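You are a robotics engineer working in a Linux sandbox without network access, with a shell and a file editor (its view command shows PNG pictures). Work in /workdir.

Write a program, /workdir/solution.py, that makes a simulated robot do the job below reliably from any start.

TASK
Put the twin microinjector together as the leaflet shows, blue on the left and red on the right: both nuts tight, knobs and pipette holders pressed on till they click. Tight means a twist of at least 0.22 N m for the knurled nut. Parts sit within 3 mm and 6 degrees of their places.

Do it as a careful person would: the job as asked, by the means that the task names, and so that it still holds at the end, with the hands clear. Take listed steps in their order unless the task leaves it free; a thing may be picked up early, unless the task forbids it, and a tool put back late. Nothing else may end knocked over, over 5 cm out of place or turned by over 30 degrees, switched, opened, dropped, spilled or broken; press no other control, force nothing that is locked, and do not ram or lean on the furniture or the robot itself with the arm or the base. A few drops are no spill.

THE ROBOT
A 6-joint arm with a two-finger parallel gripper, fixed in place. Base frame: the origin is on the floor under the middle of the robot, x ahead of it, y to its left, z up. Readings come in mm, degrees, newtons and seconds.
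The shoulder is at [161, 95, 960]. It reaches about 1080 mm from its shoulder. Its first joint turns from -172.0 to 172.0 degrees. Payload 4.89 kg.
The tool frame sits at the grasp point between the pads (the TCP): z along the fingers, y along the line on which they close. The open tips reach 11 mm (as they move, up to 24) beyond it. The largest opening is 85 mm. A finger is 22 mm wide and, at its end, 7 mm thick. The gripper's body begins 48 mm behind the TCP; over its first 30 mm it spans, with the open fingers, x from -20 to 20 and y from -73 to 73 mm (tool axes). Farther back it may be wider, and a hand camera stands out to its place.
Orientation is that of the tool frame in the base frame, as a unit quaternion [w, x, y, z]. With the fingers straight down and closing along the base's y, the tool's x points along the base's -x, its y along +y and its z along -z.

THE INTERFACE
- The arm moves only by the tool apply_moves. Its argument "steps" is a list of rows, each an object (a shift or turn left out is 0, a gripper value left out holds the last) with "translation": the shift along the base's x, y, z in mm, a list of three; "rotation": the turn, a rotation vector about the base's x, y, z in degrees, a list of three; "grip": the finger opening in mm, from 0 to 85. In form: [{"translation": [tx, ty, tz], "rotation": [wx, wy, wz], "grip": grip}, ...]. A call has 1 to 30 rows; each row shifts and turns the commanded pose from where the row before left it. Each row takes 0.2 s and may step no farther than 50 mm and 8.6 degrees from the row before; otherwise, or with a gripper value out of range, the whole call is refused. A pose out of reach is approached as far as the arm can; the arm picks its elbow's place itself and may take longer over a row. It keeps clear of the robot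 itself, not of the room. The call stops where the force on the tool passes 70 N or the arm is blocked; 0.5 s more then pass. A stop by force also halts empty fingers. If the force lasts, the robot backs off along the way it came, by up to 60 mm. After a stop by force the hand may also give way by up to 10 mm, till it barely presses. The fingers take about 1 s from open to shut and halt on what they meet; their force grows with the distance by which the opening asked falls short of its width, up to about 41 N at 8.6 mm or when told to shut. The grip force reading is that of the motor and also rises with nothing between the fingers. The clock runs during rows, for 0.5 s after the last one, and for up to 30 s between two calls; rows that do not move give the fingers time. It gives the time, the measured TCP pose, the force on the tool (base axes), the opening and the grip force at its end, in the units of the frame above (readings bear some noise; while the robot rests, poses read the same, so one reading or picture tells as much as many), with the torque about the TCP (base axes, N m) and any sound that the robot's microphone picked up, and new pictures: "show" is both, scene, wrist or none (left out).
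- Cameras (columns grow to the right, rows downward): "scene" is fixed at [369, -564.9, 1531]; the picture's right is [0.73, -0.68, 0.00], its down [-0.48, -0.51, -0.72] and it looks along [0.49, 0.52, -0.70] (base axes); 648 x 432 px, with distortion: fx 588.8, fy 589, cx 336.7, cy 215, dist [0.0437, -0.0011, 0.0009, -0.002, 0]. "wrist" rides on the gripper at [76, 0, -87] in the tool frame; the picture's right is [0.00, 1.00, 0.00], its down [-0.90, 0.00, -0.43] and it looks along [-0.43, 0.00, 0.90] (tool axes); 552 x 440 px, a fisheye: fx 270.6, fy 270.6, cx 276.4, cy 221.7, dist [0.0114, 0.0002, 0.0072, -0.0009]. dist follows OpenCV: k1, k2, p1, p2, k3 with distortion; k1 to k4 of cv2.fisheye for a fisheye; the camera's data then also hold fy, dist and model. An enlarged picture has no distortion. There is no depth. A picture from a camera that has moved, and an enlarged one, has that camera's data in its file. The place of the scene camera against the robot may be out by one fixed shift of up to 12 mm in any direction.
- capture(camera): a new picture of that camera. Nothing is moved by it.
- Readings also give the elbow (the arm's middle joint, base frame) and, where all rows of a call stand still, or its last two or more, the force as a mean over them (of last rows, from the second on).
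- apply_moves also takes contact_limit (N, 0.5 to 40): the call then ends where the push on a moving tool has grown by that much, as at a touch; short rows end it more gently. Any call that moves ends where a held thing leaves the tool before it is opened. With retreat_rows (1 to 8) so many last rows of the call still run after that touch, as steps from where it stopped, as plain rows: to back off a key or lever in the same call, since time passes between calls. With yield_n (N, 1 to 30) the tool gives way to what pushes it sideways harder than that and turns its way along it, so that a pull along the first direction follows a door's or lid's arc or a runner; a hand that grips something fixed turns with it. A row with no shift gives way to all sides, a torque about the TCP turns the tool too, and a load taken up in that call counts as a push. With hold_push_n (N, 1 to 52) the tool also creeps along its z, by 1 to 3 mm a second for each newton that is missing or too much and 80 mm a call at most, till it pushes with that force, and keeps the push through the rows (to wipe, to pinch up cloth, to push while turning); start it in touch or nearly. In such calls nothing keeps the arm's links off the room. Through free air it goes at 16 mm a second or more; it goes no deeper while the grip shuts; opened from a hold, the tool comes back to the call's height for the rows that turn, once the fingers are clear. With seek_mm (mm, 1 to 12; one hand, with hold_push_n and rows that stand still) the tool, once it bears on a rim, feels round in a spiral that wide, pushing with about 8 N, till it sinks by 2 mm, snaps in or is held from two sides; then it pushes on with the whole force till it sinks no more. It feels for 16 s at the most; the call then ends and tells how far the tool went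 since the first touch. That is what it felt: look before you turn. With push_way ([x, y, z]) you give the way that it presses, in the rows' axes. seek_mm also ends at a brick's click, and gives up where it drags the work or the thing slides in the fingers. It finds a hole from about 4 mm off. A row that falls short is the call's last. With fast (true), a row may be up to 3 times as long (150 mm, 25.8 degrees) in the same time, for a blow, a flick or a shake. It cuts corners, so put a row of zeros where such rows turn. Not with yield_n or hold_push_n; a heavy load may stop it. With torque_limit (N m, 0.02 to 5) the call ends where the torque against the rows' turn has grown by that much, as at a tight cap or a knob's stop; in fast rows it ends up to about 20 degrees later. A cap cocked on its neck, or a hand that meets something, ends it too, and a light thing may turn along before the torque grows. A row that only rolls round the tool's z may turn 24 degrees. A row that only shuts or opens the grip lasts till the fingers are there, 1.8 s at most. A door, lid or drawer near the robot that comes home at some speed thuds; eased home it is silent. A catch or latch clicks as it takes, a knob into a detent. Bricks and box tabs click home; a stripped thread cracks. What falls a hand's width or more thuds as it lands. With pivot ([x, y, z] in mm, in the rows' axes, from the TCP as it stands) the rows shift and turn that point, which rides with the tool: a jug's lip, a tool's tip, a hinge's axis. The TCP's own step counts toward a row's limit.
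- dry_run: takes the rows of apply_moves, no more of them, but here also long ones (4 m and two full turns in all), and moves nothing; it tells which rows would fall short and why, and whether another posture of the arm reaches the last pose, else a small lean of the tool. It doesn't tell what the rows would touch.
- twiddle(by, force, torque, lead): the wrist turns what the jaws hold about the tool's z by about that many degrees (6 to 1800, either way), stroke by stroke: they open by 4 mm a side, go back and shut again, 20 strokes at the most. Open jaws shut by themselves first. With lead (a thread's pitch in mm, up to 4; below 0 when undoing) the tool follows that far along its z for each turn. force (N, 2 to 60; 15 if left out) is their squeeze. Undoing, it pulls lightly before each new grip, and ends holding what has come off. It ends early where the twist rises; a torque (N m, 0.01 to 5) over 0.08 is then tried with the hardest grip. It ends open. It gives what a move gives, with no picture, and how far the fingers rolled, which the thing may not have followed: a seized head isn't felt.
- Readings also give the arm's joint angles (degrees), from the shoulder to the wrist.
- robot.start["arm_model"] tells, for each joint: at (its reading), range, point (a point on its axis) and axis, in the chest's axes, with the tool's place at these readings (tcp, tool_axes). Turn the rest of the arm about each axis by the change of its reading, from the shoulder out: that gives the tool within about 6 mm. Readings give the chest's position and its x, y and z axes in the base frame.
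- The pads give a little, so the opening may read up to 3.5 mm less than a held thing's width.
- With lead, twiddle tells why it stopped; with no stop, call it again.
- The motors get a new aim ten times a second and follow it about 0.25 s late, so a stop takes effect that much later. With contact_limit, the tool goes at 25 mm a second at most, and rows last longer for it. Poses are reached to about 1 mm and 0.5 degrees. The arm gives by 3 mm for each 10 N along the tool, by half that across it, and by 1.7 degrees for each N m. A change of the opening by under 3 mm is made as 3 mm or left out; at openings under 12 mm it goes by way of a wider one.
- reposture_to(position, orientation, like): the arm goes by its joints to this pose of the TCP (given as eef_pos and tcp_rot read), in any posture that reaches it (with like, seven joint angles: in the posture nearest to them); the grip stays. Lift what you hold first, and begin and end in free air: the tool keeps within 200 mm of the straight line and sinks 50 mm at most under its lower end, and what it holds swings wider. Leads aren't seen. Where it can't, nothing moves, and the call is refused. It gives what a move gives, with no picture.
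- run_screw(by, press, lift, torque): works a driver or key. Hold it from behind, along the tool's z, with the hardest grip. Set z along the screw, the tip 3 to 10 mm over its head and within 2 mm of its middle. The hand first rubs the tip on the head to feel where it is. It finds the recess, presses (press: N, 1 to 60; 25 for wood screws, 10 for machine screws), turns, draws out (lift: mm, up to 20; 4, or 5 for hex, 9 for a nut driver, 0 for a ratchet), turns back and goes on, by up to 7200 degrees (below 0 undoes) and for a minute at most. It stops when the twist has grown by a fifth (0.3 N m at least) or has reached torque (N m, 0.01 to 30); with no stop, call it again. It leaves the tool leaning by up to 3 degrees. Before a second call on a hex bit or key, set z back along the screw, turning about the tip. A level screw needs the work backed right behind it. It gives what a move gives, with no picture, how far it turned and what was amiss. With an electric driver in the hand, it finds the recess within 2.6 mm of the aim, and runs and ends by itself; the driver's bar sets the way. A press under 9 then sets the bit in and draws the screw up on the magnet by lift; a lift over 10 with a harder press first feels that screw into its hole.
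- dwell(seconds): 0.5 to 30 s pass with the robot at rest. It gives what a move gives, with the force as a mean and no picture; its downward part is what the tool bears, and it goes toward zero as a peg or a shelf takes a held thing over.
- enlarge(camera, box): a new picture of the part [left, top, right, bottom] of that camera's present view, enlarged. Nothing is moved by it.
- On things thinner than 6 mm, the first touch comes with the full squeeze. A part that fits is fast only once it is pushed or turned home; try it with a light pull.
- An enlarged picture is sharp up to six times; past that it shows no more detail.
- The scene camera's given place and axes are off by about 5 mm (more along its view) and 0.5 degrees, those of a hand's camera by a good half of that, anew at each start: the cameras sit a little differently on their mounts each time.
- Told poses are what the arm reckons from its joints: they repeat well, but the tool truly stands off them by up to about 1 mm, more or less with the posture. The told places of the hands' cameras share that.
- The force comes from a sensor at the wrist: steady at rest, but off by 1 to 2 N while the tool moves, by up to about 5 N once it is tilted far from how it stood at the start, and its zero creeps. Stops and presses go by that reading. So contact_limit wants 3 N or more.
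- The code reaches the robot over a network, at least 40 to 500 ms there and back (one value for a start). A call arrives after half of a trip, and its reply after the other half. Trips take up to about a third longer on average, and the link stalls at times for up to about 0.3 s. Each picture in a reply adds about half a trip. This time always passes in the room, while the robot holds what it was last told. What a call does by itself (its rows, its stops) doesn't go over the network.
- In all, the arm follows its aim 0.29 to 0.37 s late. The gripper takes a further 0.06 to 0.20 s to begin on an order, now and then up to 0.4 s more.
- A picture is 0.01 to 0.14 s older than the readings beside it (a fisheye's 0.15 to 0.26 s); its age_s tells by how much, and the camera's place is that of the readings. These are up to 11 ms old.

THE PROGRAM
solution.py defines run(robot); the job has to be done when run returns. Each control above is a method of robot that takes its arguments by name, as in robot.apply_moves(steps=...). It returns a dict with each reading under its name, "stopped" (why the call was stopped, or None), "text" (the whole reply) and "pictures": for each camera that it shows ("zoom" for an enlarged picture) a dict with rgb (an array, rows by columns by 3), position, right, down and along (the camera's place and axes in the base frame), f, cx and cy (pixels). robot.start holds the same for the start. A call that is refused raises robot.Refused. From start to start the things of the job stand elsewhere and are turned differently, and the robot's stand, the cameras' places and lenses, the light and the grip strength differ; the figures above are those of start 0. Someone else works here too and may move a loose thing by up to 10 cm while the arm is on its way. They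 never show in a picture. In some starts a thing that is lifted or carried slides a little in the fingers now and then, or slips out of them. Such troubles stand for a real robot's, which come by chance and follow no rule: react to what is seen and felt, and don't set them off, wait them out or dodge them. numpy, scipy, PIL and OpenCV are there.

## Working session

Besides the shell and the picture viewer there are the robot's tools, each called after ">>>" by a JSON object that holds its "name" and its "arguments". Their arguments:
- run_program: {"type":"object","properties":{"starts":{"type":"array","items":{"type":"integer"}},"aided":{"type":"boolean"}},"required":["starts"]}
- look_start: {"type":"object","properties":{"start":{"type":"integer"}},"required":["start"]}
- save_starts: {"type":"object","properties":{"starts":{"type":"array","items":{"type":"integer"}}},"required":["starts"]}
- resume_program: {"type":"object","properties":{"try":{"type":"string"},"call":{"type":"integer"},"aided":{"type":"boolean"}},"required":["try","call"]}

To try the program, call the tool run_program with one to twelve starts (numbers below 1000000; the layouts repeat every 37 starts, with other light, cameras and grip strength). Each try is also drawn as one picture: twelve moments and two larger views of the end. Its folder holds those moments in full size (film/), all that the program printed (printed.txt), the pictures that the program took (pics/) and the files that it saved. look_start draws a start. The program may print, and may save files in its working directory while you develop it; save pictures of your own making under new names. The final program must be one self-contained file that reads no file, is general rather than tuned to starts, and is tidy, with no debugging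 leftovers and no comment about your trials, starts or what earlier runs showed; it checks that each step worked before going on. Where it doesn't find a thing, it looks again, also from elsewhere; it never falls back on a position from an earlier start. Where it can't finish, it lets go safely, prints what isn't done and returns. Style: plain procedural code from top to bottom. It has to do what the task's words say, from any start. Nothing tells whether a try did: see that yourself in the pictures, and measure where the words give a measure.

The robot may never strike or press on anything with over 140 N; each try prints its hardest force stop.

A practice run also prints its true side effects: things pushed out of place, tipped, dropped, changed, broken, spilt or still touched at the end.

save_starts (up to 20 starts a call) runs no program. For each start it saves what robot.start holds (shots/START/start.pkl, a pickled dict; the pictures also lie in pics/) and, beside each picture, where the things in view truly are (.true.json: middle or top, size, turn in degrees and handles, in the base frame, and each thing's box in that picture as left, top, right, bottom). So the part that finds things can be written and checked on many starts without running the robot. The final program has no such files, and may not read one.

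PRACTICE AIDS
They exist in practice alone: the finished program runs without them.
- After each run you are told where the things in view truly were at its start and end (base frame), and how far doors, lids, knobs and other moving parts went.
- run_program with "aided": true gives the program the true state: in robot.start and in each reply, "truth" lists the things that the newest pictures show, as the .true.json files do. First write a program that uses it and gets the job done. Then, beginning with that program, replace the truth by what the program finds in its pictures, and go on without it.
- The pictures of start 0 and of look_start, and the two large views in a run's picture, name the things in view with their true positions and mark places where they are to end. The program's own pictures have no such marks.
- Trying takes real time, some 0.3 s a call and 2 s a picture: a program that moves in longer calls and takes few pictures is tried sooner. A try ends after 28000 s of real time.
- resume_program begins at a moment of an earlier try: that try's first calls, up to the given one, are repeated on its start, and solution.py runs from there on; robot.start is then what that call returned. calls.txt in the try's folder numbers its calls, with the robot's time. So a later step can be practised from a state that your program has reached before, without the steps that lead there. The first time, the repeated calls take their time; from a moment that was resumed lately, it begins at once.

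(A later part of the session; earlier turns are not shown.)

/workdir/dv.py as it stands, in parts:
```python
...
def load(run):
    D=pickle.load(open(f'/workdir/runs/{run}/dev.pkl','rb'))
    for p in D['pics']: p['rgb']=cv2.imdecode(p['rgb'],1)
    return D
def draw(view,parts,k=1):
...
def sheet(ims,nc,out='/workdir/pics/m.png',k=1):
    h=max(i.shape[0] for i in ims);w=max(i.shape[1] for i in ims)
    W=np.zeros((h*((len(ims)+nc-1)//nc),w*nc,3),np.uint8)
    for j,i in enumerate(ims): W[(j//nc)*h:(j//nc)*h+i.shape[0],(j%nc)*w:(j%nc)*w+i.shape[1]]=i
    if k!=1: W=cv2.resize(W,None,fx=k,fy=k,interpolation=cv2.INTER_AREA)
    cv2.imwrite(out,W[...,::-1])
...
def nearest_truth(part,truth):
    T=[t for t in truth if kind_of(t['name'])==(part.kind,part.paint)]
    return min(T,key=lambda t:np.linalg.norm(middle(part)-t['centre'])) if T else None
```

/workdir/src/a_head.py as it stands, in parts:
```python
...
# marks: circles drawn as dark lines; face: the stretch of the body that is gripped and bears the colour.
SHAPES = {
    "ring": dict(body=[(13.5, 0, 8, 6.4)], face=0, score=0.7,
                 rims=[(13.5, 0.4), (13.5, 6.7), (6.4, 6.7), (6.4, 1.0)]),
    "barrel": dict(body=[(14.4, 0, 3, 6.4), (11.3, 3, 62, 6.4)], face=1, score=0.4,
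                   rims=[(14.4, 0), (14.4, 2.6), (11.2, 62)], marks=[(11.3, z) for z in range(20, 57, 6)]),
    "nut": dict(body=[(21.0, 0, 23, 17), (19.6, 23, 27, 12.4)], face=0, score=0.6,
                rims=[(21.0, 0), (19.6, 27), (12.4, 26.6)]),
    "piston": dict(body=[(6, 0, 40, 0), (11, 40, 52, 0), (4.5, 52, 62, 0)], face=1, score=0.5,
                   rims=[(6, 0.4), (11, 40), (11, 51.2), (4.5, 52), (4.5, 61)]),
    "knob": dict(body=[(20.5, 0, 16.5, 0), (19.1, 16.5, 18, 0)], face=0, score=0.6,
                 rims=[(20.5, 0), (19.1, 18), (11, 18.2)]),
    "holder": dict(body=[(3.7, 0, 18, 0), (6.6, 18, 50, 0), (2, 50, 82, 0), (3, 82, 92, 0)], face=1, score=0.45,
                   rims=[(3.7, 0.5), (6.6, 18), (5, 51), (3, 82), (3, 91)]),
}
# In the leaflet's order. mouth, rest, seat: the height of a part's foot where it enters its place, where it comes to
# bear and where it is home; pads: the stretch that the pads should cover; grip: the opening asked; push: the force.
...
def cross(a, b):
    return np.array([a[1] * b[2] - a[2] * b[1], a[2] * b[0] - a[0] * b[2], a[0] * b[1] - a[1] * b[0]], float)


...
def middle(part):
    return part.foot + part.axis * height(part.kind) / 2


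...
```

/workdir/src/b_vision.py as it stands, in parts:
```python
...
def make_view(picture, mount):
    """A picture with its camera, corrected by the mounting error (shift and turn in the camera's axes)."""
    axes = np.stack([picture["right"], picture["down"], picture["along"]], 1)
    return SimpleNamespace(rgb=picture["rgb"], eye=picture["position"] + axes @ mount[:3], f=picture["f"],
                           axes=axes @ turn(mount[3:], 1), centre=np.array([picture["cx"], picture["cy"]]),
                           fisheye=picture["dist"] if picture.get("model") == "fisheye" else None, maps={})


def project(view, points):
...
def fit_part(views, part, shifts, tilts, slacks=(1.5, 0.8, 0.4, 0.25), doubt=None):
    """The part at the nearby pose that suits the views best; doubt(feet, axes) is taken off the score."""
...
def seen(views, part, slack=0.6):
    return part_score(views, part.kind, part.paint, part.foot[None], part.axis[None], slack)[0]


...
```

```bash
cd /workdir && cat src/g_fit.py src/zz_dev.py dv.py
```

```text
# ---------------------------------------------------------------- fitting the parts

def place_of(job, kind, side, level):
    x, y = FITS[kind]["at"]
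    paint = side if (kind, side) in PARTS else "orange" if kind == "ring" else "plain"
    return make_part(kind, paint, on_kit(job.base, x, y * SIDES[side], FITS[kind][level]))


def measure_base(job, picture):
    """Bring the base's pose up to date from a picture of its labels; tells whether they showed."""
    base, score = fit_labels(make_view(picture, job.mount), job.base, 2)
    log("base", score, base - job.base)
    if score > 0.4:
        job.base = base
    return score > 0.4


def bring(job, foot, step=10):
    """Move the held part's foot to a point close by."""
    for _ in range(3):
        way = foot - carried(job).foot
        if np.linalg.norm(way) > 0.35 and shift(job, way, step, rest=2):
            raise Trouble(f"the {job.held.kind} was stopped on its way")


def hover(job, goal, rise):
    """Bring the held part over a goal, measured in the fingers; returns the opening with which to let it go."""
    for _ in range(3):
        plan = plan_release(job, job.held, goal, rise)
        if not plan:
            break
        p, R, opening = plan
        travel(job, p + UP * rise, R)
        if measure_held(job) < 2 and angle(carried(job).axis, goal.axis) < 2.5:
            return opening
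    raise Trouble(f"the {goal.kind} sits badly in the fingers")


def push(job, force, lowest, free):
    """Push down in short steps until it clicks, the force is reached or the tool is that low; then ease off."""
    for _ in range(45):
        spare = force - (job.force[2] - free)
        if job.clicked or spare < 0 or job.p[2] < lowest:
            break
        shift(job, -UP * np.clip(spare / 2.5, 1.5, 4), rest=2)
        log("  push", job.p[2] - lowest, job.force - [0, 0, free], job.clicked)
    for _ in range(4):
        if job.force[2] - free > 2.5:
            shift(job, UP * (job.force[2] - free - 1) / 2.4, rest=2)


def let_go(job, opening, back=STAND_OFF):
    job.held = None
    set_grip(job, opening)
    shift(job, -back * job.R[:, 2], step=15)


def insert(job, kind, side):
    """Set the held part into its place and push it as far as it goes in the fingers."""
    fit = FITS[kind]
    opening = hover(job, place_of(job, kind, side, "rest"), fit["mouth"] - fit["rest"] + HOVER)
    if not measure_base(job, zoom(job, on_kit(job.base, LABEL_X[0], 0, PLATE), 200)):
        raise Trouble("the labels of the base do not show")
    mouth, rest = (place_of(job, kind, side, level).foot for level in ("mouth", "rest"))
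    bring(job, mouth + UP * 9)
    bring(job, mouth + UP * 3.5)
    free, job.clicked = job.force[2], False
    log("aim", carried(job).foot - mouth, angle(carried(job).axis, UP))
    if not shift(job, -UP * 9, step=2, rest=0, contact_limit=4):
        shift(job, UP * (rest[2] - 1 - carried(job).foot[2]), step=5, rest=2, contact_limit=4)
    log("touch", carried(job).foot - rest, "mouth", mouth[2] - rest[2], job.force - [0, 0, free])
    entered = rest[2] + 5 if kind == "nut" else mouth[2] - 4.5
    if carried(job).foot[2] > entered:
        send(job, [{}] * 3, rest=0, hold_push_n=8, seek_mm=4, push_way=[0, 0, -1])
        log("SEEK", carried(job).foot - rest, job.force - [0, 0, free], job.reply["text"][-250:])
    if carried(job).foot[2] > entered:
        shift(job, UP * (mouth[2] + HOVER - carried(job).foot[2]), step=10)
        raise Trouble(f"the {kind} does not find its way in")
    push(job, fit["push"], job.p[2] + rest[2] - 2.5 - carried(job).foot[2], free)
    log("pushed", carried(job).foot - rest, job.force - [0, 0, free], job.clicked)
    job.fitted[kind, side] = place_of(job, kind, side, "rest")
    let_go(job, opening)


def reach_over(job, kind, side, tips, opening):
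    """Stand the hand upright on the axis of a place, with its shut tips to be at that height; returns the pose."""
    p = np.r_[place_of(job, kind, side, "seat").foot[:2], tips - fingertip(width(kind) if opening else 0)]
    p[2] = tips + fingertip(width(kind) if opening else 0)
    set_grip(job, opening)
    R = tool_axes(job.base[2], 0)
    travel(job, p + UP * STAND_OFF, R)
    return p


def tighten(job, side):
    """Run the nut down its thread until the twist is reached."""
    nut = job.fitted["nut", side]
    p = reach_over(job, "nut", side, nut.foot[2] + FITS["nut"]["pads"][0], 56)
    shift(job, p + UP * 20 - job.p)
    if shift(job, p - job.p, step=5, contact_limit=5):
        shift(job, UP * STAND_OFF)
        raise Trouble("the fingers met something on their way to the nut")
    shift(job, p - job.p, rest=2)
    tight = False
    for _ in range(6):
        reply = note(job, job.robot.twiddle(by=540, force=20, torque=NUT_TORQUE, lead=2))
        log("twiddle", job.p - p, reply.get("fingers rolled"), reply.get("heard"), reply["text"][-100:])
        tight = "rose to the torque asked" in reply["text"]
        if tight or reply["stopped"]:
            break
    job.gap = int(job.reply["finger_gap"])
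    shift(job, UP * STAND_OFF, step=15)
    return tight


def press(job, kind, side):
    """Press a part home from above with the shut fingertips."""
    part = job.fitted[kind, side]
    p = reach_over(job, kind, side, part.foot[2] + height(kind), 0)
    shift(job, p + UP * 8 - job.p, rest=2)
    free = job.force[2]
    shift(job, -UP * 14, step=2, rest=2, contact_limit=4)
    push(job, 52 if kind in CLICKING else 20, p[2] + place_of(job, kind, side, "seat").foot[2] - part.foot[2] - 3, free)
    shift(job, UP * 30)


def inspect(job, kind, side):
    """Look at a place: how far above its seat the part is, or None if it is not there."""
    seat, fit = place_of(job, kind, side, "seat"), FITS[kind]
    views = views_of(job, middle(seat) + UP * 4, [SIDES[side] * yaw for yaw in (10, -45)], 48, 190, 110 + height(kind))
    feet = seat.foot + UP * np.arange(-1.5, fit["mouth"] - fit["seat"] + 2, 0.5)[:, None]
    scores = part_score(views, kind, seat.paint, feet, np.tile(UP, (len(feet), 1)), 0.8)
    part = fit_part(views, make_part(kind, seat.paint, feet[np.argmax(scores)]), np.eye(3) * 0.7, np.eye(3)[:2] * 1.5, (0.7, 0.4))
    log("inspect", kind, side, part.score, part.foot - seat.foot, angle(part.axis, UP), truth_of(part))
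    DEV["seated"].append((len(DEV["pics"]) - len(views), len(views), seat))
    job.fitted.pop((kind, side), None)
    if part.score < 0.4 * SHAPES[kind]["score"] or np.linalg.norm((part.foot - seat.foot)[:2]) > 3:
        return None
    job.fitted[kind, side] = part
    return part.foot[2] - seat.foot[2]


def fetch(job, kind, side):
    """Pick up a part of the sort needed, in a way that lets it be fitted."""
    goal, fit = place_of(job, kind, side, "rest"), FITS[kind]
    parts = [part for part in job.loose if (part.kind, part.paint) == (kind, goal.paint)]
    for part in sorted(parts, key=lambda part: -SIDES[side] * in_kit(job.kit, part.foot)[1]):
        grasp = plan_grasp(job, part, goal, fit["mouth"] - fit["rest"] + HOVER)
        if grasp:
            return pick_up(job, part, grasp)
    raise Trouble(f"the {kind} cannot be gripped where it is")


def install(job, kind, side):
    """One go at a step of the leaflet, from whatever state the last go left."""
    if (kind, side) not in job.fitted:
        if not job.held:
            fetch(job, kind, side)
        insert(job, kind, side)
    tight = kind != "nut" or tighten(job, side)
    proud = inspect(job, kind, side)
    if proud is not None and kind != "nut" and (proud > 2 or kind in CLICKING and not job.clicked):
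        press(job, kind, side)
        proud = inspect(job, kind, side)
    if proud is None:
        raise Lost(f"the {kind} is not in its place")
    if proud > 2 or not tight or kind in CLICKING and not job.clicked:
        raise Trouble(f"the {kind} is not home")


def begin(robot):
    job = SimpleNamespace(robot=robot, clicked=False, held=None, gap=85, mount=np.zeros(6), loose=[], fitted={},
                          mapped=False)
    note(job, robot.start)
    camera = robot.start["pictures"]["wrist"]
    job.camera = dict(camera, position=(camera["position"] - job.p) @ job.R,
                      **{name: camera[name] @ job.R for name in ("right", "down", "along")})
    return job


def run(robot):
    job = begin(robot)
    steps = list(product(FITS, SIDES))
    try:
        find_kit(job)
        calibrate(job)
        log("cal", job.kit, job.mount)
        DEV["kit"], DEV["mount"], DEV["first"] = job.kit, job.mount, len(DEV["pics"])
        failures = 0
        while steps:
            try:
                if not job.mapped:
                    set_grip(job, 85)
                    survey(job)
                log("====", *steps[0])
                install(job, *steps[0])
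                steps, failures = steps[1:], 0
            except Trouble as trouble:
                print(f"{steps[0][1]} {steps[0][0]}: {trouble}")
                log("TROUBLE", trouble)
                failures += 1
                if failures > 3:
                    raise
                if job.held and not holding(job):
                    job.held, job.mapped = None, False
                if isinstance(trouble, Lost):
                    job.mapped = False
    except (Trouble, robot.Refused) as trouble:
        print(f"Giving up: {trouble}")
    print("Not done: " + ", ".join(f"{side} {kind}" for kind, side in steps) if steps else "The injector is assembled.")


# ---- dev only
import pickle, time, traceback
np.set_printoptions(precision=2, suppress=True, linewidth=170)
DEV = dict(pics=[], truth={}, log=[], calls=0, held=[], seated=[])
def log(*a):
    DEV["log"].append(f"[{DEV['calls']} p{len(DEV['pics'])}] " + " ".join(str(np.round(x, 2)) if isinstance(x, (float, np.floating)) else str(x) for x in a))
    open("log.txt", "a").write(DEV["log"][-1] + "\n")
def truth_of(part):
    T = [t for t in (DEV["pics"][-1]["truth"] or []) if part.kind in t["name"] and (part.paint not in SIDES or part.paint in t["name"])]
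    if not T: return ""
    t = min(T, key=lambda t: np.linalg.norm(middle(part) - t["centre"]))
    return f"true {t['centre']} {t['tilt']}"
class Spy:
    def __init__(s, robot):
        s.r = robot; s.start = robot.start; s.Refused = robot.Refused; DEV["start_truth"] = robot.start.get("truth")
    def __getattr__(s, name):
        def call(**k):
            r = getattr(s.r, name)(**k); DEV["calls"] += 1
            if "eef_pos" in r: DEV["pose"] = (r["eef_pos"], r["tcp_rot"]); DEV["time"] = r["time_s"]
            if r.get("heard"): log("HEARD", r["heard"])
            if (r.get("stopped") and "changed by as much" not in r["stopped"]) or "short" in r["text"]: log("STOP", name, r.get("stopped"), r["text"][-150:] if "short" in r["text"] else "")
            for pic in (r.get("pictures") or {}).values():
                d = dict(pic); d["rgb"] = cv2.imencode(".png", d["rgb"])[1]; d["truth"] = r.get("truth"); d["pose"] = DEV.get("pose"); d["call"] = DEV["calls"]
                DEV["pics"].append(d)
            return r
        return call
_run = run
def run(robot):
    t0, c0 = time.time(), time.process_time()
    try:
        _run(Spy(robot))
    except Exception:
        print(traceback.format_exc()[-600:])
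    finally:
        log("real", time.time() - t0, "cpu", time.process_time() - c0, "sim", DEV.get("time"))
        pickle.dump(DEV, open("dev.pkl", "wb"))
import pickle,sys,time,glob
for f in sorted(glob.glob('/workdir/src/[a-y]_*.py')): exec(compile(open(f).read(),f,'exec'))
np.set_printoptions(precision=2,suppress=True,linewidth=170)
def mk(kind,paint,foot,axis=UP): return SimpleNamespace(kind=kind,paint=paint,foot=np.array(foot,float),axis=np.array(axis,float))
def load(run):
    D=pickle.load(open(f'/workdir/runs/{run}/dev.pkl','rb'))
    for p in D['pics']: p['rgb']=cv2.imdecode(p['rgb'],1)
    return D
def draw(view,parts,k=1):
    im=cv2.resize(view.rgb,None,fx=k,fy=k,interpolation=cv2.INTER_CUBIC).copy()
    for p in parts:
        px,t,w=outline(view,p.kind,p.foot[None],p.axis[None]);role=outline_model(p.kind)[0]
        for q,tt,ww,ro in zip(px[0],t[0],w[0],role):
            if ww>.3 and ro!='paint' and np.abs(q).max()<3000:
                d=unit(tt)*2.5;q=(q+.5)*k-.5
                cv2.line(im,tuple(((q-d)*16).astype(int)),tuple(((q+d)*16).astype(int)),(0,255,0),1,cv2.LINE_AA,4)
    return im
def sheet(ims,nc,out='/workdir/pics/m.png',k=1):
    h=max(i.shape[0] for i in ims);w=max(i.shape[1] for i in ims)
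    W=np.zeros((h*((len(ims)+nc-1)//nc),w*nc,3),np.uint8)
    for j,i in enumerate(ims): W[(j//nc)*h:(j//nc)*h+i.shape[0],(j%nc)*w:(j%nc)*w+i.shape[1]]=i
    if k!=1: W=cv2.resize(W,None,fx=k,fy=k,interpolation=cv2.INTER_AREA)
    cv2.imwrite(out,W[...,::-1])
def log(*a):
    if VERBOSE: print(*a)
VERBOSE=True
def fake(D): return SimpleNamespace(kit=D['kit'],base=D['kit'],mount=D['mount'],loose=[],fitted={},mapped=False,held=None,gap=85)
KIND={'seal ring':'ring','injector barrel':'barrel','knurled nut':'nut','piston':'piston','knob':'knob','pipette holder':'holder'}
def kind_of(name):
    for k,v in KIND.items():
        if name.endswith(k): return v,('orange' if v=='ring' else name.split()[0] if name.split()[0] in SIDES else 'plain')
def nearest_truth(part,truth):
    T=[t for t in truth if kind_of(t['name'])==(part.kind,part.paint)]
    return min(T,key=lambda t:np.linalg.norm(middle(part)-t['centre'])) if T else None
```

View /workdir/start0/pics/000_scene.png

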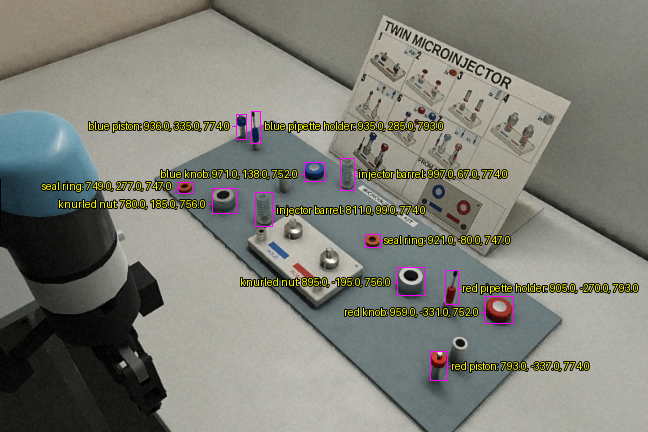

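```bash
cd /workdir && ls runs; cat t6.py; cat x2.py; grep -E '^\[' runs/014_start12/log.txt | grep -v -e '  cand' -e '  push' | cut -c1-230 | head -120
```

```text
002_start1
003_start0
005_start12
006_start12
007_start12
008_start12
009_start12
010_start12
011_start12
012_start12
013_start1
013_start9
014_start1
014_start12
015_start12
015_start18
016_start12
from dv import *
D=load('014_start12');ims=[]
for i,part,R in D['held']:
    if i+1 in (39,95,75,195):
        v=make_view(D['pics'][i],D['mount']);q=project(v,middle(part)).astype(int);k=2
        if part.kind=='holder': q[1]-=0
        w=110 if part.kind=='ring' else 190;h=110 if part.kind=='ring' else 190;k=4 if part.kind=='ring' else 2.3
        a=draw(v,[part],k);y0=max(0,q[1]-h);x0=max(0,q[0]-w//2)
        w=200 if part.kind=='ring' else 170;x0=q[0]-w//2
        ims.append(a[int(y0*k):int((y0+2*h)*k),int(x0*k):int((x0+w)*k)])
W=np.hstack([np.pad(i,((0,900-len(i)),(0,0),(0,0))) for i in ims]);cv2.imwrite('pics/m.png',cv2.resize(W[...,::-1],None,fx=.8,fy=.8,interpolation=cv2.INTER_AREA))


def _run(robot):
    job = begin(robot)
    send(job, rows_along([(job.p, job.R)] + glide((job.p, job.R), (np.array([716., -32, 1000]), tool_axes(0, 0)), 48)), rest=2)
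    shift(job, -UP * 100, rest=2)
    def series(name, rows, n=12, **k):
        p, R, out = job.p.copy(), job.R.copy(), []
        for _ in range(n):
            send(job, rows, rest=2, **k); out.append(np.r_[job.p - p, Rotation.from_matrix(job.R @ R.T).as_rotvec(True)])
        out = np.array(out)
        for j in (range(3) if "rot" not in name else (0, 4)): log(name, j, out[:, j].round(1 if j < 3 else 2).tolist())
    T = lambda *v: {"translation": list(v)}
    series("away5", [T(5, 5, 5), T(-4.8, -4.8, -4.8)])
    series("away5rest", [T(5, 5, 5), {}, {}, T(-4.8, -4.8, -4.8)])
    series("up10", [T(0, 0, 10), {}, {}, T(.2, .2, -10)])
    series("away2rest", [T(2, 2, 0), {}, {}, T(-1.8, -1.8, 0)])
    series("contact", [T(.2, .2, -2)], contact_limit=5)
    series("rot", [{"rotation": [0, .1, 0]}])
    series("rotaway", [{"rotation": [0, 2, 0]}, {}, {}, {"rotation": [0, -2.1, 0]}])
    log(job.p)
[25 p13] cal [699.79 -80.95  -0.06 735.  ] [-0.13 -2.46  0.6   0.02  0.07 -0.16]
[74 p37] ==== ring blue
[74 p37] plan ring 0.67 (0, 0, -13, 41)
[77 p38] pre ring 0.75 [-0.03  0.13  0.  ] [643.2  149.09 747.  ] true [644.0, 150.0, 747.0] 0
[80 p38] grip 25.6 6.3 [0.23 0.2  0.9 ] [1.2  0.71 0.87] [ 1.39 -0.   26.3 ]
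[83 p39] held ring (0.53, [-0.3, 0.0, 0.2], 0.6) (0.53, [-0.3, 0.0, 0.2], 0.6) (0.58, [-3.8, -0.5, 4.9], -2.6) [716.16 -33.19 823.98] true [717.0, -33.0, 824.0] 0
[84 p40] base 0.75 [ 0.1  -0.21  0.04  0.  ]
[90 p40] aim [-0.69  0.17  3.28] 0.61
[91 p40] touch [-0.59  0.27 16.78] mouth 19.0 [ 0.1   0.3  -0.52]
[92 p40] STOP apply_moves stopped in row 3: it sank and bears again, or is held from two sides; the commanded pose is now the measured one 
[92 p40] SEEK [ 0.91  0.57 -2.81] [0.5  0.58 6.89] touch: [1.6, 0.8, -2.4]
[93 p40] pushed [ 0.45  0.77 -1.11] [ 3.66  0.1  -2.29] False
[99 p42] inspect ring blue 0.49 [-1.53  0.52  0.13] 0.99 true [716.0, -32.0, 785.0] 0
[99 p42] ==== ring red
[99 p42] plan ring 0.73 (0, 0, -17, 41)
[102 p43] pre ring 0.75 [ 0.24 -0.11  0.  ] [ 705.63 -239.73  747.  ] true [707.0, -239.0, 747.0] 0
[105 p43] grip 25.2 5.5 [0.41 0.69 0.96] [ 0.17 -0.27 -0.03] [ 0.33  0.   25.4 ]
[108 p44] held ring (0.6, [-3.5, -0.5, 5.2], -2.4) (0.6, [-3.7, -0.5, 5.4], -2.7) (0.6, [-3.7, -0.5, 5.4], -2.7) [ 719.45 -129.08  819.63] true [717.0, -128.0, 825.0] 0
[110 p45] held ring (0.6, [-0.4, 0.1, -0.2], -0.1) (0.6, [-0.4, 0.1, -0.2], -0.1) (0.6, [-0.5, 0.1, -0.0], -0.3) [ 716.13 -129.4   823.83] true [714.0, -128.0, 829.0] 3
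[111 p46] base 0.75 [-0.05  0.24  0.02  0.  ]
[117 p46] aim [-0.51 -0.67  3.93] 0.25
[119 p46] touch [ 0.09 -0.17 10.43] mouth 19.0 [0.7  0.2  0.05]
[126 p46] pushed [ 1.87 -0.27  4.94] [7.02 1.49 2.07] False
[132 p48] inspect ring red 0.6 [-1.    0.18 11.66] 6.12 true [716.0, -128.0, 797.0] 11
[146 p50] inspect ring red 0.5 [-1.32  0.42 -0.56] 0.28 true [716.0, -128.0, 785.0] 0
[146 p50] ==== barrel blue
[146 p50] plan barrel 0.15 (0, 0, -17, 36)
[149 p51] pre barrel 0.43 [ 0.34 -0.05  0.  ] [879.22 100.68 774.  ] true [880.0, 102.0, 774.0] 0
[152 p51] grip 22.8 23.8 [0.23 0.52 1.83] [0.68 0.42 0.4 ] [ 0.47 -0.   50.8 ]
[155 p52] held barrel (0.43, [0.2, 0.1, -0.0], -0.3) (0.43, [0.2, 0.1, 0.0], -0.3) (0.43, [0.4, 0.1, -0.3], -0.4) [715.41 -33.   851.3 ] true [717.0, -32.0, 851.0] 0
[156 p53] base 0.75 [-0.1   0.2   0.04  0.  ]
[160 p53] aim [-0.19  1.02  2.9 ] 0.57
[162 p53] touch [-0.39  0.32  0.2 ] mouth 11.0 [-0.34  0.43  2.55]
[166 p53] pushed [-0.29  0.22  0.2 ] [0.25 0.34 0.51] False
[172 p55] inspect barrel blue 0.36 [-0.03 -0.25 -0.49] 0.39 true [717.0, -32.0, 820.0] 0
[172 p55] ==== barrel red
[172 p55] plan barrel 0.1 (0, 0, -5, 36)
[175 p56] pre barrel 0.42 [0.5  0.05 0.  ] [ 749.45 -321.49  774.  ] true [751.0, -321.0, 774.0] 0
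[178 p56] grip 22.3 23.2 [0.28 0.74 0.53] [ 0.65 -0.21  0.2 ] [ 0.72  0.   50.6 ]
[181 p57] held barrel (0.4, [0.0, -0.5, -0.1], -0.3) (0.4, [0.0, -0.5, -0.1], -0.3) (0.4, [0.1, -0.5, -0.4], -0.5) [ 715.87 -128.36  851.91] true [717.0, -128.0, 852.0] 1
[182 p58] base 0.75 [ 0.13 -0.18 -0.03  0.  ]
[186 p58] aim [ 0.19 -0.59  3.31] 0.15
[187 p58] touch [-0.61 -0.39  9.21] mouth 11.0 [-0.2   0.5  -0.14]
[188 p58] STOP apply_moves stopped in row 3: it sank and bears again, or is held from two sides; the commanded pose is now the measured one 
[188 p58] SEEK [-1.7  -0.59  0.2 ] [-1.03  1.3   6.76] ince the first touch: [-1.8, -0.2, 0.2]
[189 p58] pushed [-1.4  -0.59  1.9 ] [ 0.47  0.83 -0.34] False
[195 p60] inspect barrel red 0.37 [-0.98  0.18 -0.9 ] 0.3 true [716.0, -128.0, 820.0] 0
[195 p60] ==== nut blue
[195 p60] plan nut 0.04 (0, 0, -8, 56)
[198 p61] pre nut 0.68 [-0.15 -0.12  0.  ] [697.08 212.67 756.5 ] true [698.0, 214.0, 756.0] 0
[201 p61] grip 42.0 38.0 [0.31 0.72 0.68] [-0.68  0.03 -0.14] [-0.78 -0.   34.4 ]
[204 p62] held nut (0.56, [0.3, -0.2, 0.2], 0.5) (0.56, [0.3, -0.2, 0.2], 0.5) (0.56, [0.7, -0.2, -0.1], 0.9) [716.05 -33.01 883.48] true [717.0, -32.0, 884.0] 0
[205 p63] base 0.76 [ 0.18 -0.23 -0.09  0.  ]
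[209 p63] aim [-0.22  0.12  3.58] 0.34
[211 p63] touch [-0.32  0.42  0.18] mouth 74.0 [-0.01  0.77  0.4 ]
[214 p63] pushed [-0.32  0.42  0.18] [0.11 0.4  1.33] False
[222 p63] twiddle [-0.12  0.67 -1.74] 540.0 None .9]
[223 p63] twiddle [-0.82  0.07 -3.14] 540.0 None .9]
[224 p63] STOP twiddle the twist at the wrist rose to the torque asked for 
[224 p63] twiddle [-0.92  0.27 -3.04] 0.0 None 0, 1.0]]
[229 p65] inspect nut blue 0.46 [-0.91  0.2  -0.19] 0.23 true [716.0, -32.0, 784.0] 0
[229 p65] ==== nut red
[229 p65] plan nut 0.02 (0, 0, -11, 56)
[232 p66] pre nut 0.64 [ 0.21 -0.03  0.  ] [ 817.59 -223.86  756.5 ] true [819.0, -223.0, 756.0] 0
[235 p66] grip 42.4 37.3 [0.18 0.55 1.  ] [-0.09  0.16 -0.34] [-0.17  0.   34.2 ]
[238 p67] held nut (0.56, [0.1, -0.3, -0.0], 0.1) (0.56, [0.1, -0.3, -0.0], 0.1) (0.56, [0.2, -0.3, -0.1], 0.2) [ 715.7  -129.81  884.42] true [717.0, -129.0, 885.0] 0
[239 p68] base 0.75 [-0.08  0.2   0.    0.  ]
[245 p68] aim [-0.53  0.16  3.12] 0.62
[247 p68] touch [-0.13 -0.67 51.42] mouth 74.0 [0.4  0.   0.91]
[248 p68] SEEK [ 0.37 -0.21 51.22] [0.58 0.98 7.96] ]
[249 p68] TROUBLE the nut does not find its way in
[249 p68] ==== nut red
[251 p69] held nut (0.52, [1.7, 0.2, -0.3], 5.6) (0.52, [1.7, 0.1, -0.3], 5.6) (0.52, [1.7, 0.1, -0.3], 5.6) [ 715.94 -128.94  885.13] true [717.0, -128.0, 885.0] 6
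[253 p70] held nut (0.54, [0.1, -0.1, -0.2], -0.2) (0.54, [0.1, -0.1, -0.2], -0.2) (0.54, [0.4, -0.1, -0.8], -0.2) [ 715.14 -129.14  884.7 ] true [716.0, -128.0, 885.0] 0
[254 p71] base 0.74 [-0.1  -0.08  0.03  0.  ]
[260 p71] aim [0.4  0.07 3.7 ] 0.42
[262 p71] touch [-0.1  -0.33 51.1 ] mouth 74.0 [ 0.    0.4  -0.39]
[263 p71] STOP apply_moves stopped in row 3: it sank and bears again, or is held from two sides; the commanded pose is now the measured one 
[263 p71] SEEK [-1.8   0.17 -1.18] [0.24 1.19 5.41] nce the first touch: [-2.7, 0.4, -52.6]
[264 p71] pushed [-1.7   0.11  0.72] [ 0.29  0.45 -2.  ] False
[272 p71] twiddle [-1.01  0.14 -2.34] 540.0 None .9]
[273 p71] twiddle [-0.91  0.04 -4.84] 540.0 None .9]
[274 p71] STOP twiddle the twist at the wrist rose to the torque asked for 
[274 p71] twiddle [-1.01  0.24 -4.84] 18.0 None , 1.0]]
[279 p73] inspect nut red 0.48 [-1.02  0.22 -0.3 ] 0.06 true [716.0, -128.0, 784.0] 0
[279 p73] ==== piston blue
[279 p73] plan piston 0.02 (0, 0, -9, 36)
[282 p74] pre piston 0.57 [-0.09 -0.15  0.  ] [803.79  15.84 774.  ] true [805.0, 17.0, 774.0] 0
[285 p74] grip 21.6 47.6 [0.27 0.44 0.94] [0.61 0.86 0.07] [ 0.48 -0.   66.  ]
[288 p75] held piston (0.43, [-0.2, 0.0, 0.3], -0.1) (0.43, [-0.2, 0.0, 0.3], -0.1) (0.45, [-1.7, 0.0, 2.2], -0.2) [715.43 -32.92 901.82] true [717.0, -32.0, 902.0] 0
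[289 p76] base 0.74 [-0.12 -0.06 -0.09  0.  ]
[295 p76] aim [-0.1  -0.07  3.82] 0.24
[297 p76] touch [-0.63  0.86 28.72] mouth 40.0 [ 0.    1.6  -6.27]
[312 p76] pushed [ 0.2   0.23 -0.58] [0.06 0.48 1.15] False
[318 p78] inspect piston blue 0.37 [ 0.06 -0.14 -0.47] 0.46 true [717.0, -32.0, 842.0] 0
[318 p78] ==== piston red
[318 p78] plan piston 0.11 (0, 0, -15, 36)
[321 p79] pre piston 0.57 [0.34 0.02 0.  ] [ 884.53 -326.76  774.  ] true [886.0, -326.0, 774.0] 0
[324 p79] grip 22.1 47.8 [-0.1   0.37  1.  ] [-0.13  0.76 -0.33] [-0.22 -0.   65.6 ]
[327 p80] held piston (0.43, [-0.2, -0.1, 0.3], 0.0) (0.43, [-0.2, -0.1, 0.3], 0.0) (0.46, [-1.5, -0.2, 2.1], 0.0) [ 715.76 -129.03  901.54] true [717.0, -129.0, 902.0] 1
[328 p81] base 0.74 [ 0.25 -0.02  0.02  0.  ]
[334 p81] aim [-0.33  0.72  2.84] 0.34
[335 p81] touch [-0.96  0.72 37.04] mouth 40.0 [-0.5   0.3  -1.34]
[336 p81] STOP apply_moves stopped in row 3: it sank and bears again, or is held from two sides; the commanded pose is now the measured one 
[336 p81] SEEK [-0.77  0.72 -0.25] [-1.39  0.36  4.03] ce the first touch: [-1.0, -0.3, -18.5]
[341 p81] pushed [-0.67  0.72 -0.35] [-0.11  0.19  1.25] False
[347 p83] inspect piston red 0.35 [-1.32  0.33 -0.61] 0.28 true [716.0, -128.0, 842.0] 0
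[347 p83] ==== knob blue
[347 p83] plan knob 0.04 (0, 0, -12, 55)
[350 p84] pre knob 0.6 [ 0.19 -0.26  0.  ] [780.36 171.52 752.  ] true [781.0, 173.0, 752.0] 0
[353 p84] grip 40.4 47.2 [-0.27  0.43  0.89] [-0.86 -0.32  0.72] [-0.9 -0.  26.4]
[356 p85] held knob (0.54, [-0.4, -0.2, 0.2], 0.5) (0.54, [-0.4, -0.2, 0.2], 0.5) (0.54, [-0.7, -0.2, 0.6], 0.3) [716.13 -33.95 901.45] true [717.0, -33.0, 902.0] 0
[357 p86] base 0.74 [ 0.4  -0.29 -0.11  0.  ]
[363 p86] aim [0.28 0.63 3.75] 0.51
[365 p86] touch [0.48 0.53 0.85] mouth 10.0 [-0.62  0.26  2.79]
[368 p86] HEARD snap
[370 p86] pushed [ 0.48  0.28 -0.75] [-0.27  0.26  1.41] True
[376 p88] inspect knob blue 0.61 [-0.38  0.49 -0.5 ] 0.41 true [717.0, -32.0, 872.0] 0
[376 p88] ==== knob red
[376 p88] plan knob 0.05 (0, 0, -8, 55)
```

```bash
cd /workdir && cp -r src src_v1 && python - <<'E'
import re
s=open('src/a_head.py').read()
a=s.index('SHAPES = {');b=s.index('# In the leaflet')
s=s[:a]+'''SHAPES = {
    "ring": dict(body=[(13.5, 0, 7, 6.4), (12.5, 7, 8, 7.5)], face=0, score=0.7,
                 rims=[(13.5, 0.8), (13.5, 6.8), (6.4, 6.8), (6.4, 0.9)]),
    "barrel": dict(body=[(14.6, 0, 3.4, 6.5), (11.5, 3.4, 62, 6.5)], face=1, score=0.4,
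                   rims=[(14.7, 0), (14.6, 3.4), (11.4, 61.7)], marks=[(11.45, z) for z in range(20, 57, 6)]),
    "nut": dict(body=[(21.1, 0, 24, 17), (19.6, 24, 27, 12.3)], face=0, score=0.6,
                rims=[(21.2, 0.2), (19.55, 27), (12.4, 26.7)]),
    "piston": dict(body=[(5.9, 0, 40, 0), (11, 40, 52, 0), (4.5, 52, 62, 0)], face=1, score=0.5,
                   rims=[(5.9, 1.2), (10.9, 39.9), (11, 51.1), (4.5, 51.9), (4.5, 61.2)]),
    "knob": dict(body=[(20.8, 0, 16.2, 0), (19.1, 16.2, 18, 0)], face=0, score=0.6,
                 rims=[(20.8, 0.1), (19.05, 18), (10.9, 18.25)]),
    "holder": dict(body=[(3.6, 0, 18, 0), (6.5, 18, 50, 0), (2, 50, 82, 0), (2.9, 82, 92, 0)], face=1, score=0.45,
                   rims=[(3.6, 1.2), (6.5, 18.5), (4.95, 49.8), (2.9, 81.9), (2.9, 91.1)]),
}
'''+s[b:]
open('src/a_head.py','w').write(s)
E
cat > t9.py <<'E'
from dv import *
ims=[]
for run in ('014_start12','014_start1'):
    D=load(run)
    for i,part,R in D['held']:
        v=make_view(D['pics'][i],D['mount']);x,y,z=R.T
        f=fit_part([v],part,[x*1.5,z*1.5,y*.4],[cross(y,part.axis)*2],(1,0.5,0.3,0.2))
        t=nearest_truth(f,D['pics'][i]['truth'] or [])
        print(run,i,part.kind,round(seen([v],part),2),round(f.score,2),(f.foot-part.foot)@R,round(float(np.degrees(cross(part.axis,f.axis)@y)),1),'err',t and middle(f)-t['centre'], t and t['tilt'], 'prior err', t and middle(part)-t['centre'])
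E
python t9.py
```

```text
014_start12 38 ring 0.51 0.57 [-3.68 -0.49  4.8 ] -2.8 err [ 2.36 -0.68 -4.59] 0 prior err [-1.14 -0.21  0.2 ]
014_start12 43 ring 0.5 0.59 [-3.31 -0.55  5.  ] -2.5 err [ 2.23 -1.1  -5.18] 0 prior err [-0.93 -0.54 -0.2 ]
014_start12 44 ring 0.55 0.59 [-0.2   0.09 -0.35] -0.2 err [ 1.97 -1.39 -5.05] 3 prior err [ 1.77 -1.48 -5.39]
014_start12 51 barrel 0.4 0.43 [-0.25  0.11  0.8 ] -0.1 err [-0.98 -0.99 -0.5 ] 0 prior err [-1.19 -1.1   0.3 ]
014_start12 56 barrel 0.37 0.4 [-0.44 -0.56  0.62] -0.1 err [-0.56 -0.41 -0.82] 1 prior err [-0.93  0.14 -0.2 ]
014_start12 61 nut 0.55 0.57 [ 0.67 -0.23 -0.19] 0.6 err [-1.3  -1.05 -0.11] 0 prior err [-0.77 -0.82 -0.3 ]
014_start12 66 nut 0.54 0.56 [ 0.2  -0.32 -0.23] 0.0 err [-1.45 -0.82 -0.36] 0 prior err [-1.26 -0.5  -0.6 ]
014_start12 68 nut 0.37 0.52 [ 1.63  0.12 -0.36] 5.3 err [-1.05 -0.97  0.22] 6 prior err [-0.68 -1.09 -0.08]
014_start12 69 nut 0.53 0.54 [ 0.25 -0.17 -0.66] -0.5 err [-1.15 -1.2   0.14] 0 prior err [-0.73 -1.03 -0.5 ]
014_start12 74 piston 0.43 0.46 [-1.19 -0.01  2.06] 0.2 err [-0.44 -0.96 -1.95] 0 prior err [-1.71 -0.96  0.1 ]
014_start12 79 piston 0.41 0.46 [-0.88 -0.18  1.91] 0.6 err [-0.28 -0.09 -2.1 ] 1 prior err [-1.46  0.09 -0.2 ]
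014_start12 84 knob 0.48 0.53 [-1.14 -0.21  0.86] -0.5 err [-0.23 -0.99 -1.16] 0 prior err [-1.3  -0.77 -0.3 ]
014_start12 89 knob 0.54 0.58 [-1.   -0.35  0.92] -0.5 err [-0.31 -0.65 -0.62] 1 prior err [-1.23 -0.3   0.3 ]
014_start12 94 holder 0.31 0.53 [-6.4  -0.38 10.18] 3.4 err [ 7.06 -0.41 -9.84] 0 prior err [-2.1 -0.1  0.4]
014_start12 95 holder 0.5 0.51 [ 0.5  -0.21  0.77] 0.8 err [ 5.46 -0.88 -8.88] 1 prior err [ 5.31 -0.67 -8.09]
014_start12 194 holder 0.3 0.52 [-5.6  -0.38  9.11] -6.1 err [ 5.36 -2.    0.11] 1 prior err [-0.08 -0.14 -0.63]
014_start12 195 holder 0.28 0.51 [-2.43  0.17  2.7 ] -2.7 err [ 4.98 -2.25  0.21] 4 prior err [ 3.61 -2.07 -0.48]
014_start12 197 holder 0.18 0.4 [-5.87 -0.35  4.22] -4.3 err [ 7.31 -2.67  0.87] 2 prior err [ 4.41 -1.54 -1.96]
014_start12 199 holder 0.18 0.39 [-6.85  0.18  4.21] -1.9 err [ 9.25 -3.72  2.04] 4 prior err [ 3.78 -2.47 -1.59]
014_start1 39 ring 0.55 0.57 [-4.57  0.27  5.97] -5.1 err [ 4.19  0.77 -5.58] 1 prior err [-0.05  0.51  0.38]
014_start1 44 ring 0.55 0.59 [-4.53  0.11  5.64] -2.9 err [ 3.77  0.43 -5.43] 0 prior err [-0.53  0.36  0.24]
014_start1 49 barrel 0.4 0.43 [-0.44  0.42  0.56] 0.1 err [-0.25  0.46 -0.73] 0 prior err [-0.75  0.04 -0.16]
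014_start1 54 barrel 0.35 0.41 [-0.42  0.27  0.41] 0.6 err [ 0.21  0.27 -0.68] 1 prior err [-0.52  0.   -0.26]
014_start1 59 nut 0.52 0.57 [ 0.42  0.5  -0.82] -0.2 err [-0.45  0.5   1.01] 1 prior err [ 0.03 -0.    0.19]
014_start1 61 nut 0.48 0.57 [ 1.48 -0.27 -0.97] 2.8 err [-1.    0.5   1.17] 2 prior err [-0.19  0.79  0.21]
014_start1 63 nut 0.44 0.55 [ 2.86  0.17 -1.83] 6.3 err [-0.56  0.27  0.84] 6 prior err [ 0.86  0.09 -0.81]
014_start1 64 nut 0.54 0.56 [-0.5   0.06  0.79] -0.8 err [-0.79  0.5   0.27] 1 prior err [-1.22  0.44  0.98]
014_start1 66 nut 0.43 0.55 [ 0.42 -0.07 -0.18] 2.8 err [ 0.12  0.17 -0.08] 2 prior err [-0.1   0.24 -0.18]
014_start1 67 nut 0.56 0.58 [-0.26  0.1  -0.14] -0.4 err [-0.15  0.57 -0.37] 1 prior err [-0.29  0.47 -0.55]
```

```bash
cd /workdir && grep -E '^\[' runs/014_start12/log.txt | grep -v -e '  cand' -e '  push' | cut -c1-230 | sed -n '128,175p'; cat > t10.py <<'E'
from dv import *
D=load('014_start12');ims=[]
for i,part,R in D['held']:
    if i in (94,):
        v=make_view(D['pics'][i],D['mount']);x,y,z=R.T
        f=fit_part([v],part,[x*1.5,z*1.5,y*.4],[cross(y,part.axis)*2],(1,0.5,0.3,0.2))
        q=project(v,middle(part)).astype(int);k=2
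        print(v.rgb.shape,q)
        for parts in ([],[part],[f]):
            a=draw(v,parts,k);ims.append(a[:,(q[0]-90)*k:(q[0]+90)*k])
sheet(ims,3)
E
python t10.py
```

```text
[399 p91] pushed [-0.46 -0.17 -0.52] [-0.45  0.5   1.21] True
[405 p93] inspect knob red 0.63 [-0.77  0.05 -0.87] 0.54 true [716.0, -128.0, 872.0] 0
[405 p93] ==== holder blue
[405 p93] plan holder 0.3 (0, 0, -8, 27)
[408 p94] pre holder 0.48 [-0.5  -0.27  0.  ] [833.91 233.58 793.  ] true [835.0, 235.0, 793.0] 0
[411 p94] grip 12.8 48.5 [-0.21  0.57  0.68] [ 0.39 -0.68 -0.49] [ 0.13  0.   46.7 ]
[414 p95] held holder (0.54, [-6.3, -0.4, 8.6], 1.5) (0.54, [-6.7, -0.4, 9.4], 1.8) (0.54, [-6.3, -0.4, 8.5], 1.5) [674.45  -5.44 842.77] true [669.0, -5.0, 851.0] 0
[416 p96] held holder (0.54, [0.2, -0.2, 0.2], -0.2) (0.54, [0.2, -0.2, 0.2], -0.1) (0.54, [-0.1, -0.2, 0.8], 0.1) [665.97  -4.89 850.73] true [661.0, -4.0, 859.0] 1
[417 p97] base 0.75 [-0.25 -0.15  0.13  0.  ]
[423 p97] aim [-0.33 -0.2   2.83] 0.26
[425 p97] touch [0.37 0.   9.23] mouth 18.0 [-0.3   0.6   0.86]
[434 p97] pushed [ 0.29 -0.37  5.66] [0.78 0.67 2.32] False
[440 p99] inspect holder blue 0.0 [-0.79  0.24 15.44] 1.06 true [635.0, 422.0, 742.0] 90
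[440 p99] TROUBLE the holder is not in its place
[495 p126]     close 0.1 [-28.47  16.82  32.42] 76
[501 p129]     close 0.12 [-33.15  18.16  35.42] 69
[507 p132]     close 0.11 [-38.68  24.2   43.18] 58
[513 p135]     close 0.11 [-28.45  27.67  26.07] 46
[519 p138]     close 0.12 [-27.98  30.07  25.38] 44
[629 p193]     close 0.42 [-66.3  501.77   5.83] 90
[629 p193] ==== holder blue
[629 p193] plan holder 34.75 (64, 26, 17, 27)
[632 p194] pre holder 0.48 [-0.39  0.08  0.  ] [633.65 420.97 740.83] true [635.0, 422.0, 742.0] 90
[635 p194] grip 12.8 48.6 [ 0.41 -1.43  1.46] [-1.15 -0.33 -0.62] [31.6   0.   39.68]
[638 p195] held holder (0.46, [-0.5, -0.3, -0.1], 0.6) (0.55, [-3.9, -0.3, 6.6], -3.8) (0.55, [-4.2, -0.3, 7.1], -4.3) [669.27  -5.63 851.91] true [665.0, -4.0, 852.0] 1
[640 p196] held holder (0.55, [-0.4, 0.2, -0.3], -0.1) (0.55, [-0.4, 0.2, -0.2], -0.1) (0.54, [-1.1, 0.2, 0.8], -1.1) [666.63  -5.84 851.03] true [663.0, -4.0, 851.0] 4
[641 p197] base 0.67 [-0.1   0.49  0.07  0.  ]
[647 p197] aim [0.91 0.49 3.24] 0.28
[648 p197] touch [ 0.84  0.57 17.81] mouth 18.0 [-3.5   0.9   1.19]
[649 p197] SEEK [ 0.91  0.01 16.06] [-3.7   1.45  7.52]  [361.0, -55.9, 1254.9]
[650 p197] TROUBLE the holder does not find its way in
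[650 p197] ==== holder blue
[652 p198] held holder (0.44, [-1.8, -0.3, -0.5], -1.2) (0.43, [-5.0, -0.4, 5.4], 2.6) (0.41, [-5.5, -0.3, 4.1], -4.8) [665.84  -4.73 852.83] true [662.0, -3.0, 853.0] 2
[653 p199] base 0.66 [-0.13  0.14  0.02  0.  ]
[659 p199] aim [-0.31  0.58  3.95] 1.36
[660 p199] touch [-0.11  0.68 17.95] mouth 18.0 [-3.5   2.1   0.55]
[661 p199] SEEK [ 0.14  0.41 16.45] [-3.98  1.69  7.24] : [364.0, -54.0, 1252.0]
[662 p199] TROUBLE the holder does not find its way in
[662 p199] ==== holder blue
[664 p200] held holder (0.44, [-1.7, 0.2, 0.0], -0.6) (0.44, [-1.6, 0.2, -0.2], -0.4) (0.43, [-2.6, 0.2, 1.4], -1.6) [666.25  -4.41 852.84] true [662.0, -2.0, 853.0] 4
[665 p201] base 0.67 [-0.02  0.18 -0.11  0.  ]
[667 p201] aim [-0.19 -0.18  3.34] 0.54
[668 p201] touch [-0.15 -0.09 17.67] mouth 18.0 [-3.3   1.5   0.96]
[669 p201] STOP apply_moves stopped in row 3: it sank and bears again, or is held from two sides; the commanded pose is now the measured one 
[669 p201] SEEK [-5.23  0.76 -0.79] [-3.69  1.3   6.28] ce the first touch: [-5.0, 1.1, -18.8]
[674 p201] pushed [-5.25  0.56 -1.98] [-3.44  1.13  0.48] False
[680 p203] inspect holder blue 0.01 [-4.91  0.21  1.19] 2.97 true [549.0, -91.0, 742.0] 90
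[680 p203] TROUBLE the holder is not in its place
(552, 552, 3) [279 342]
```

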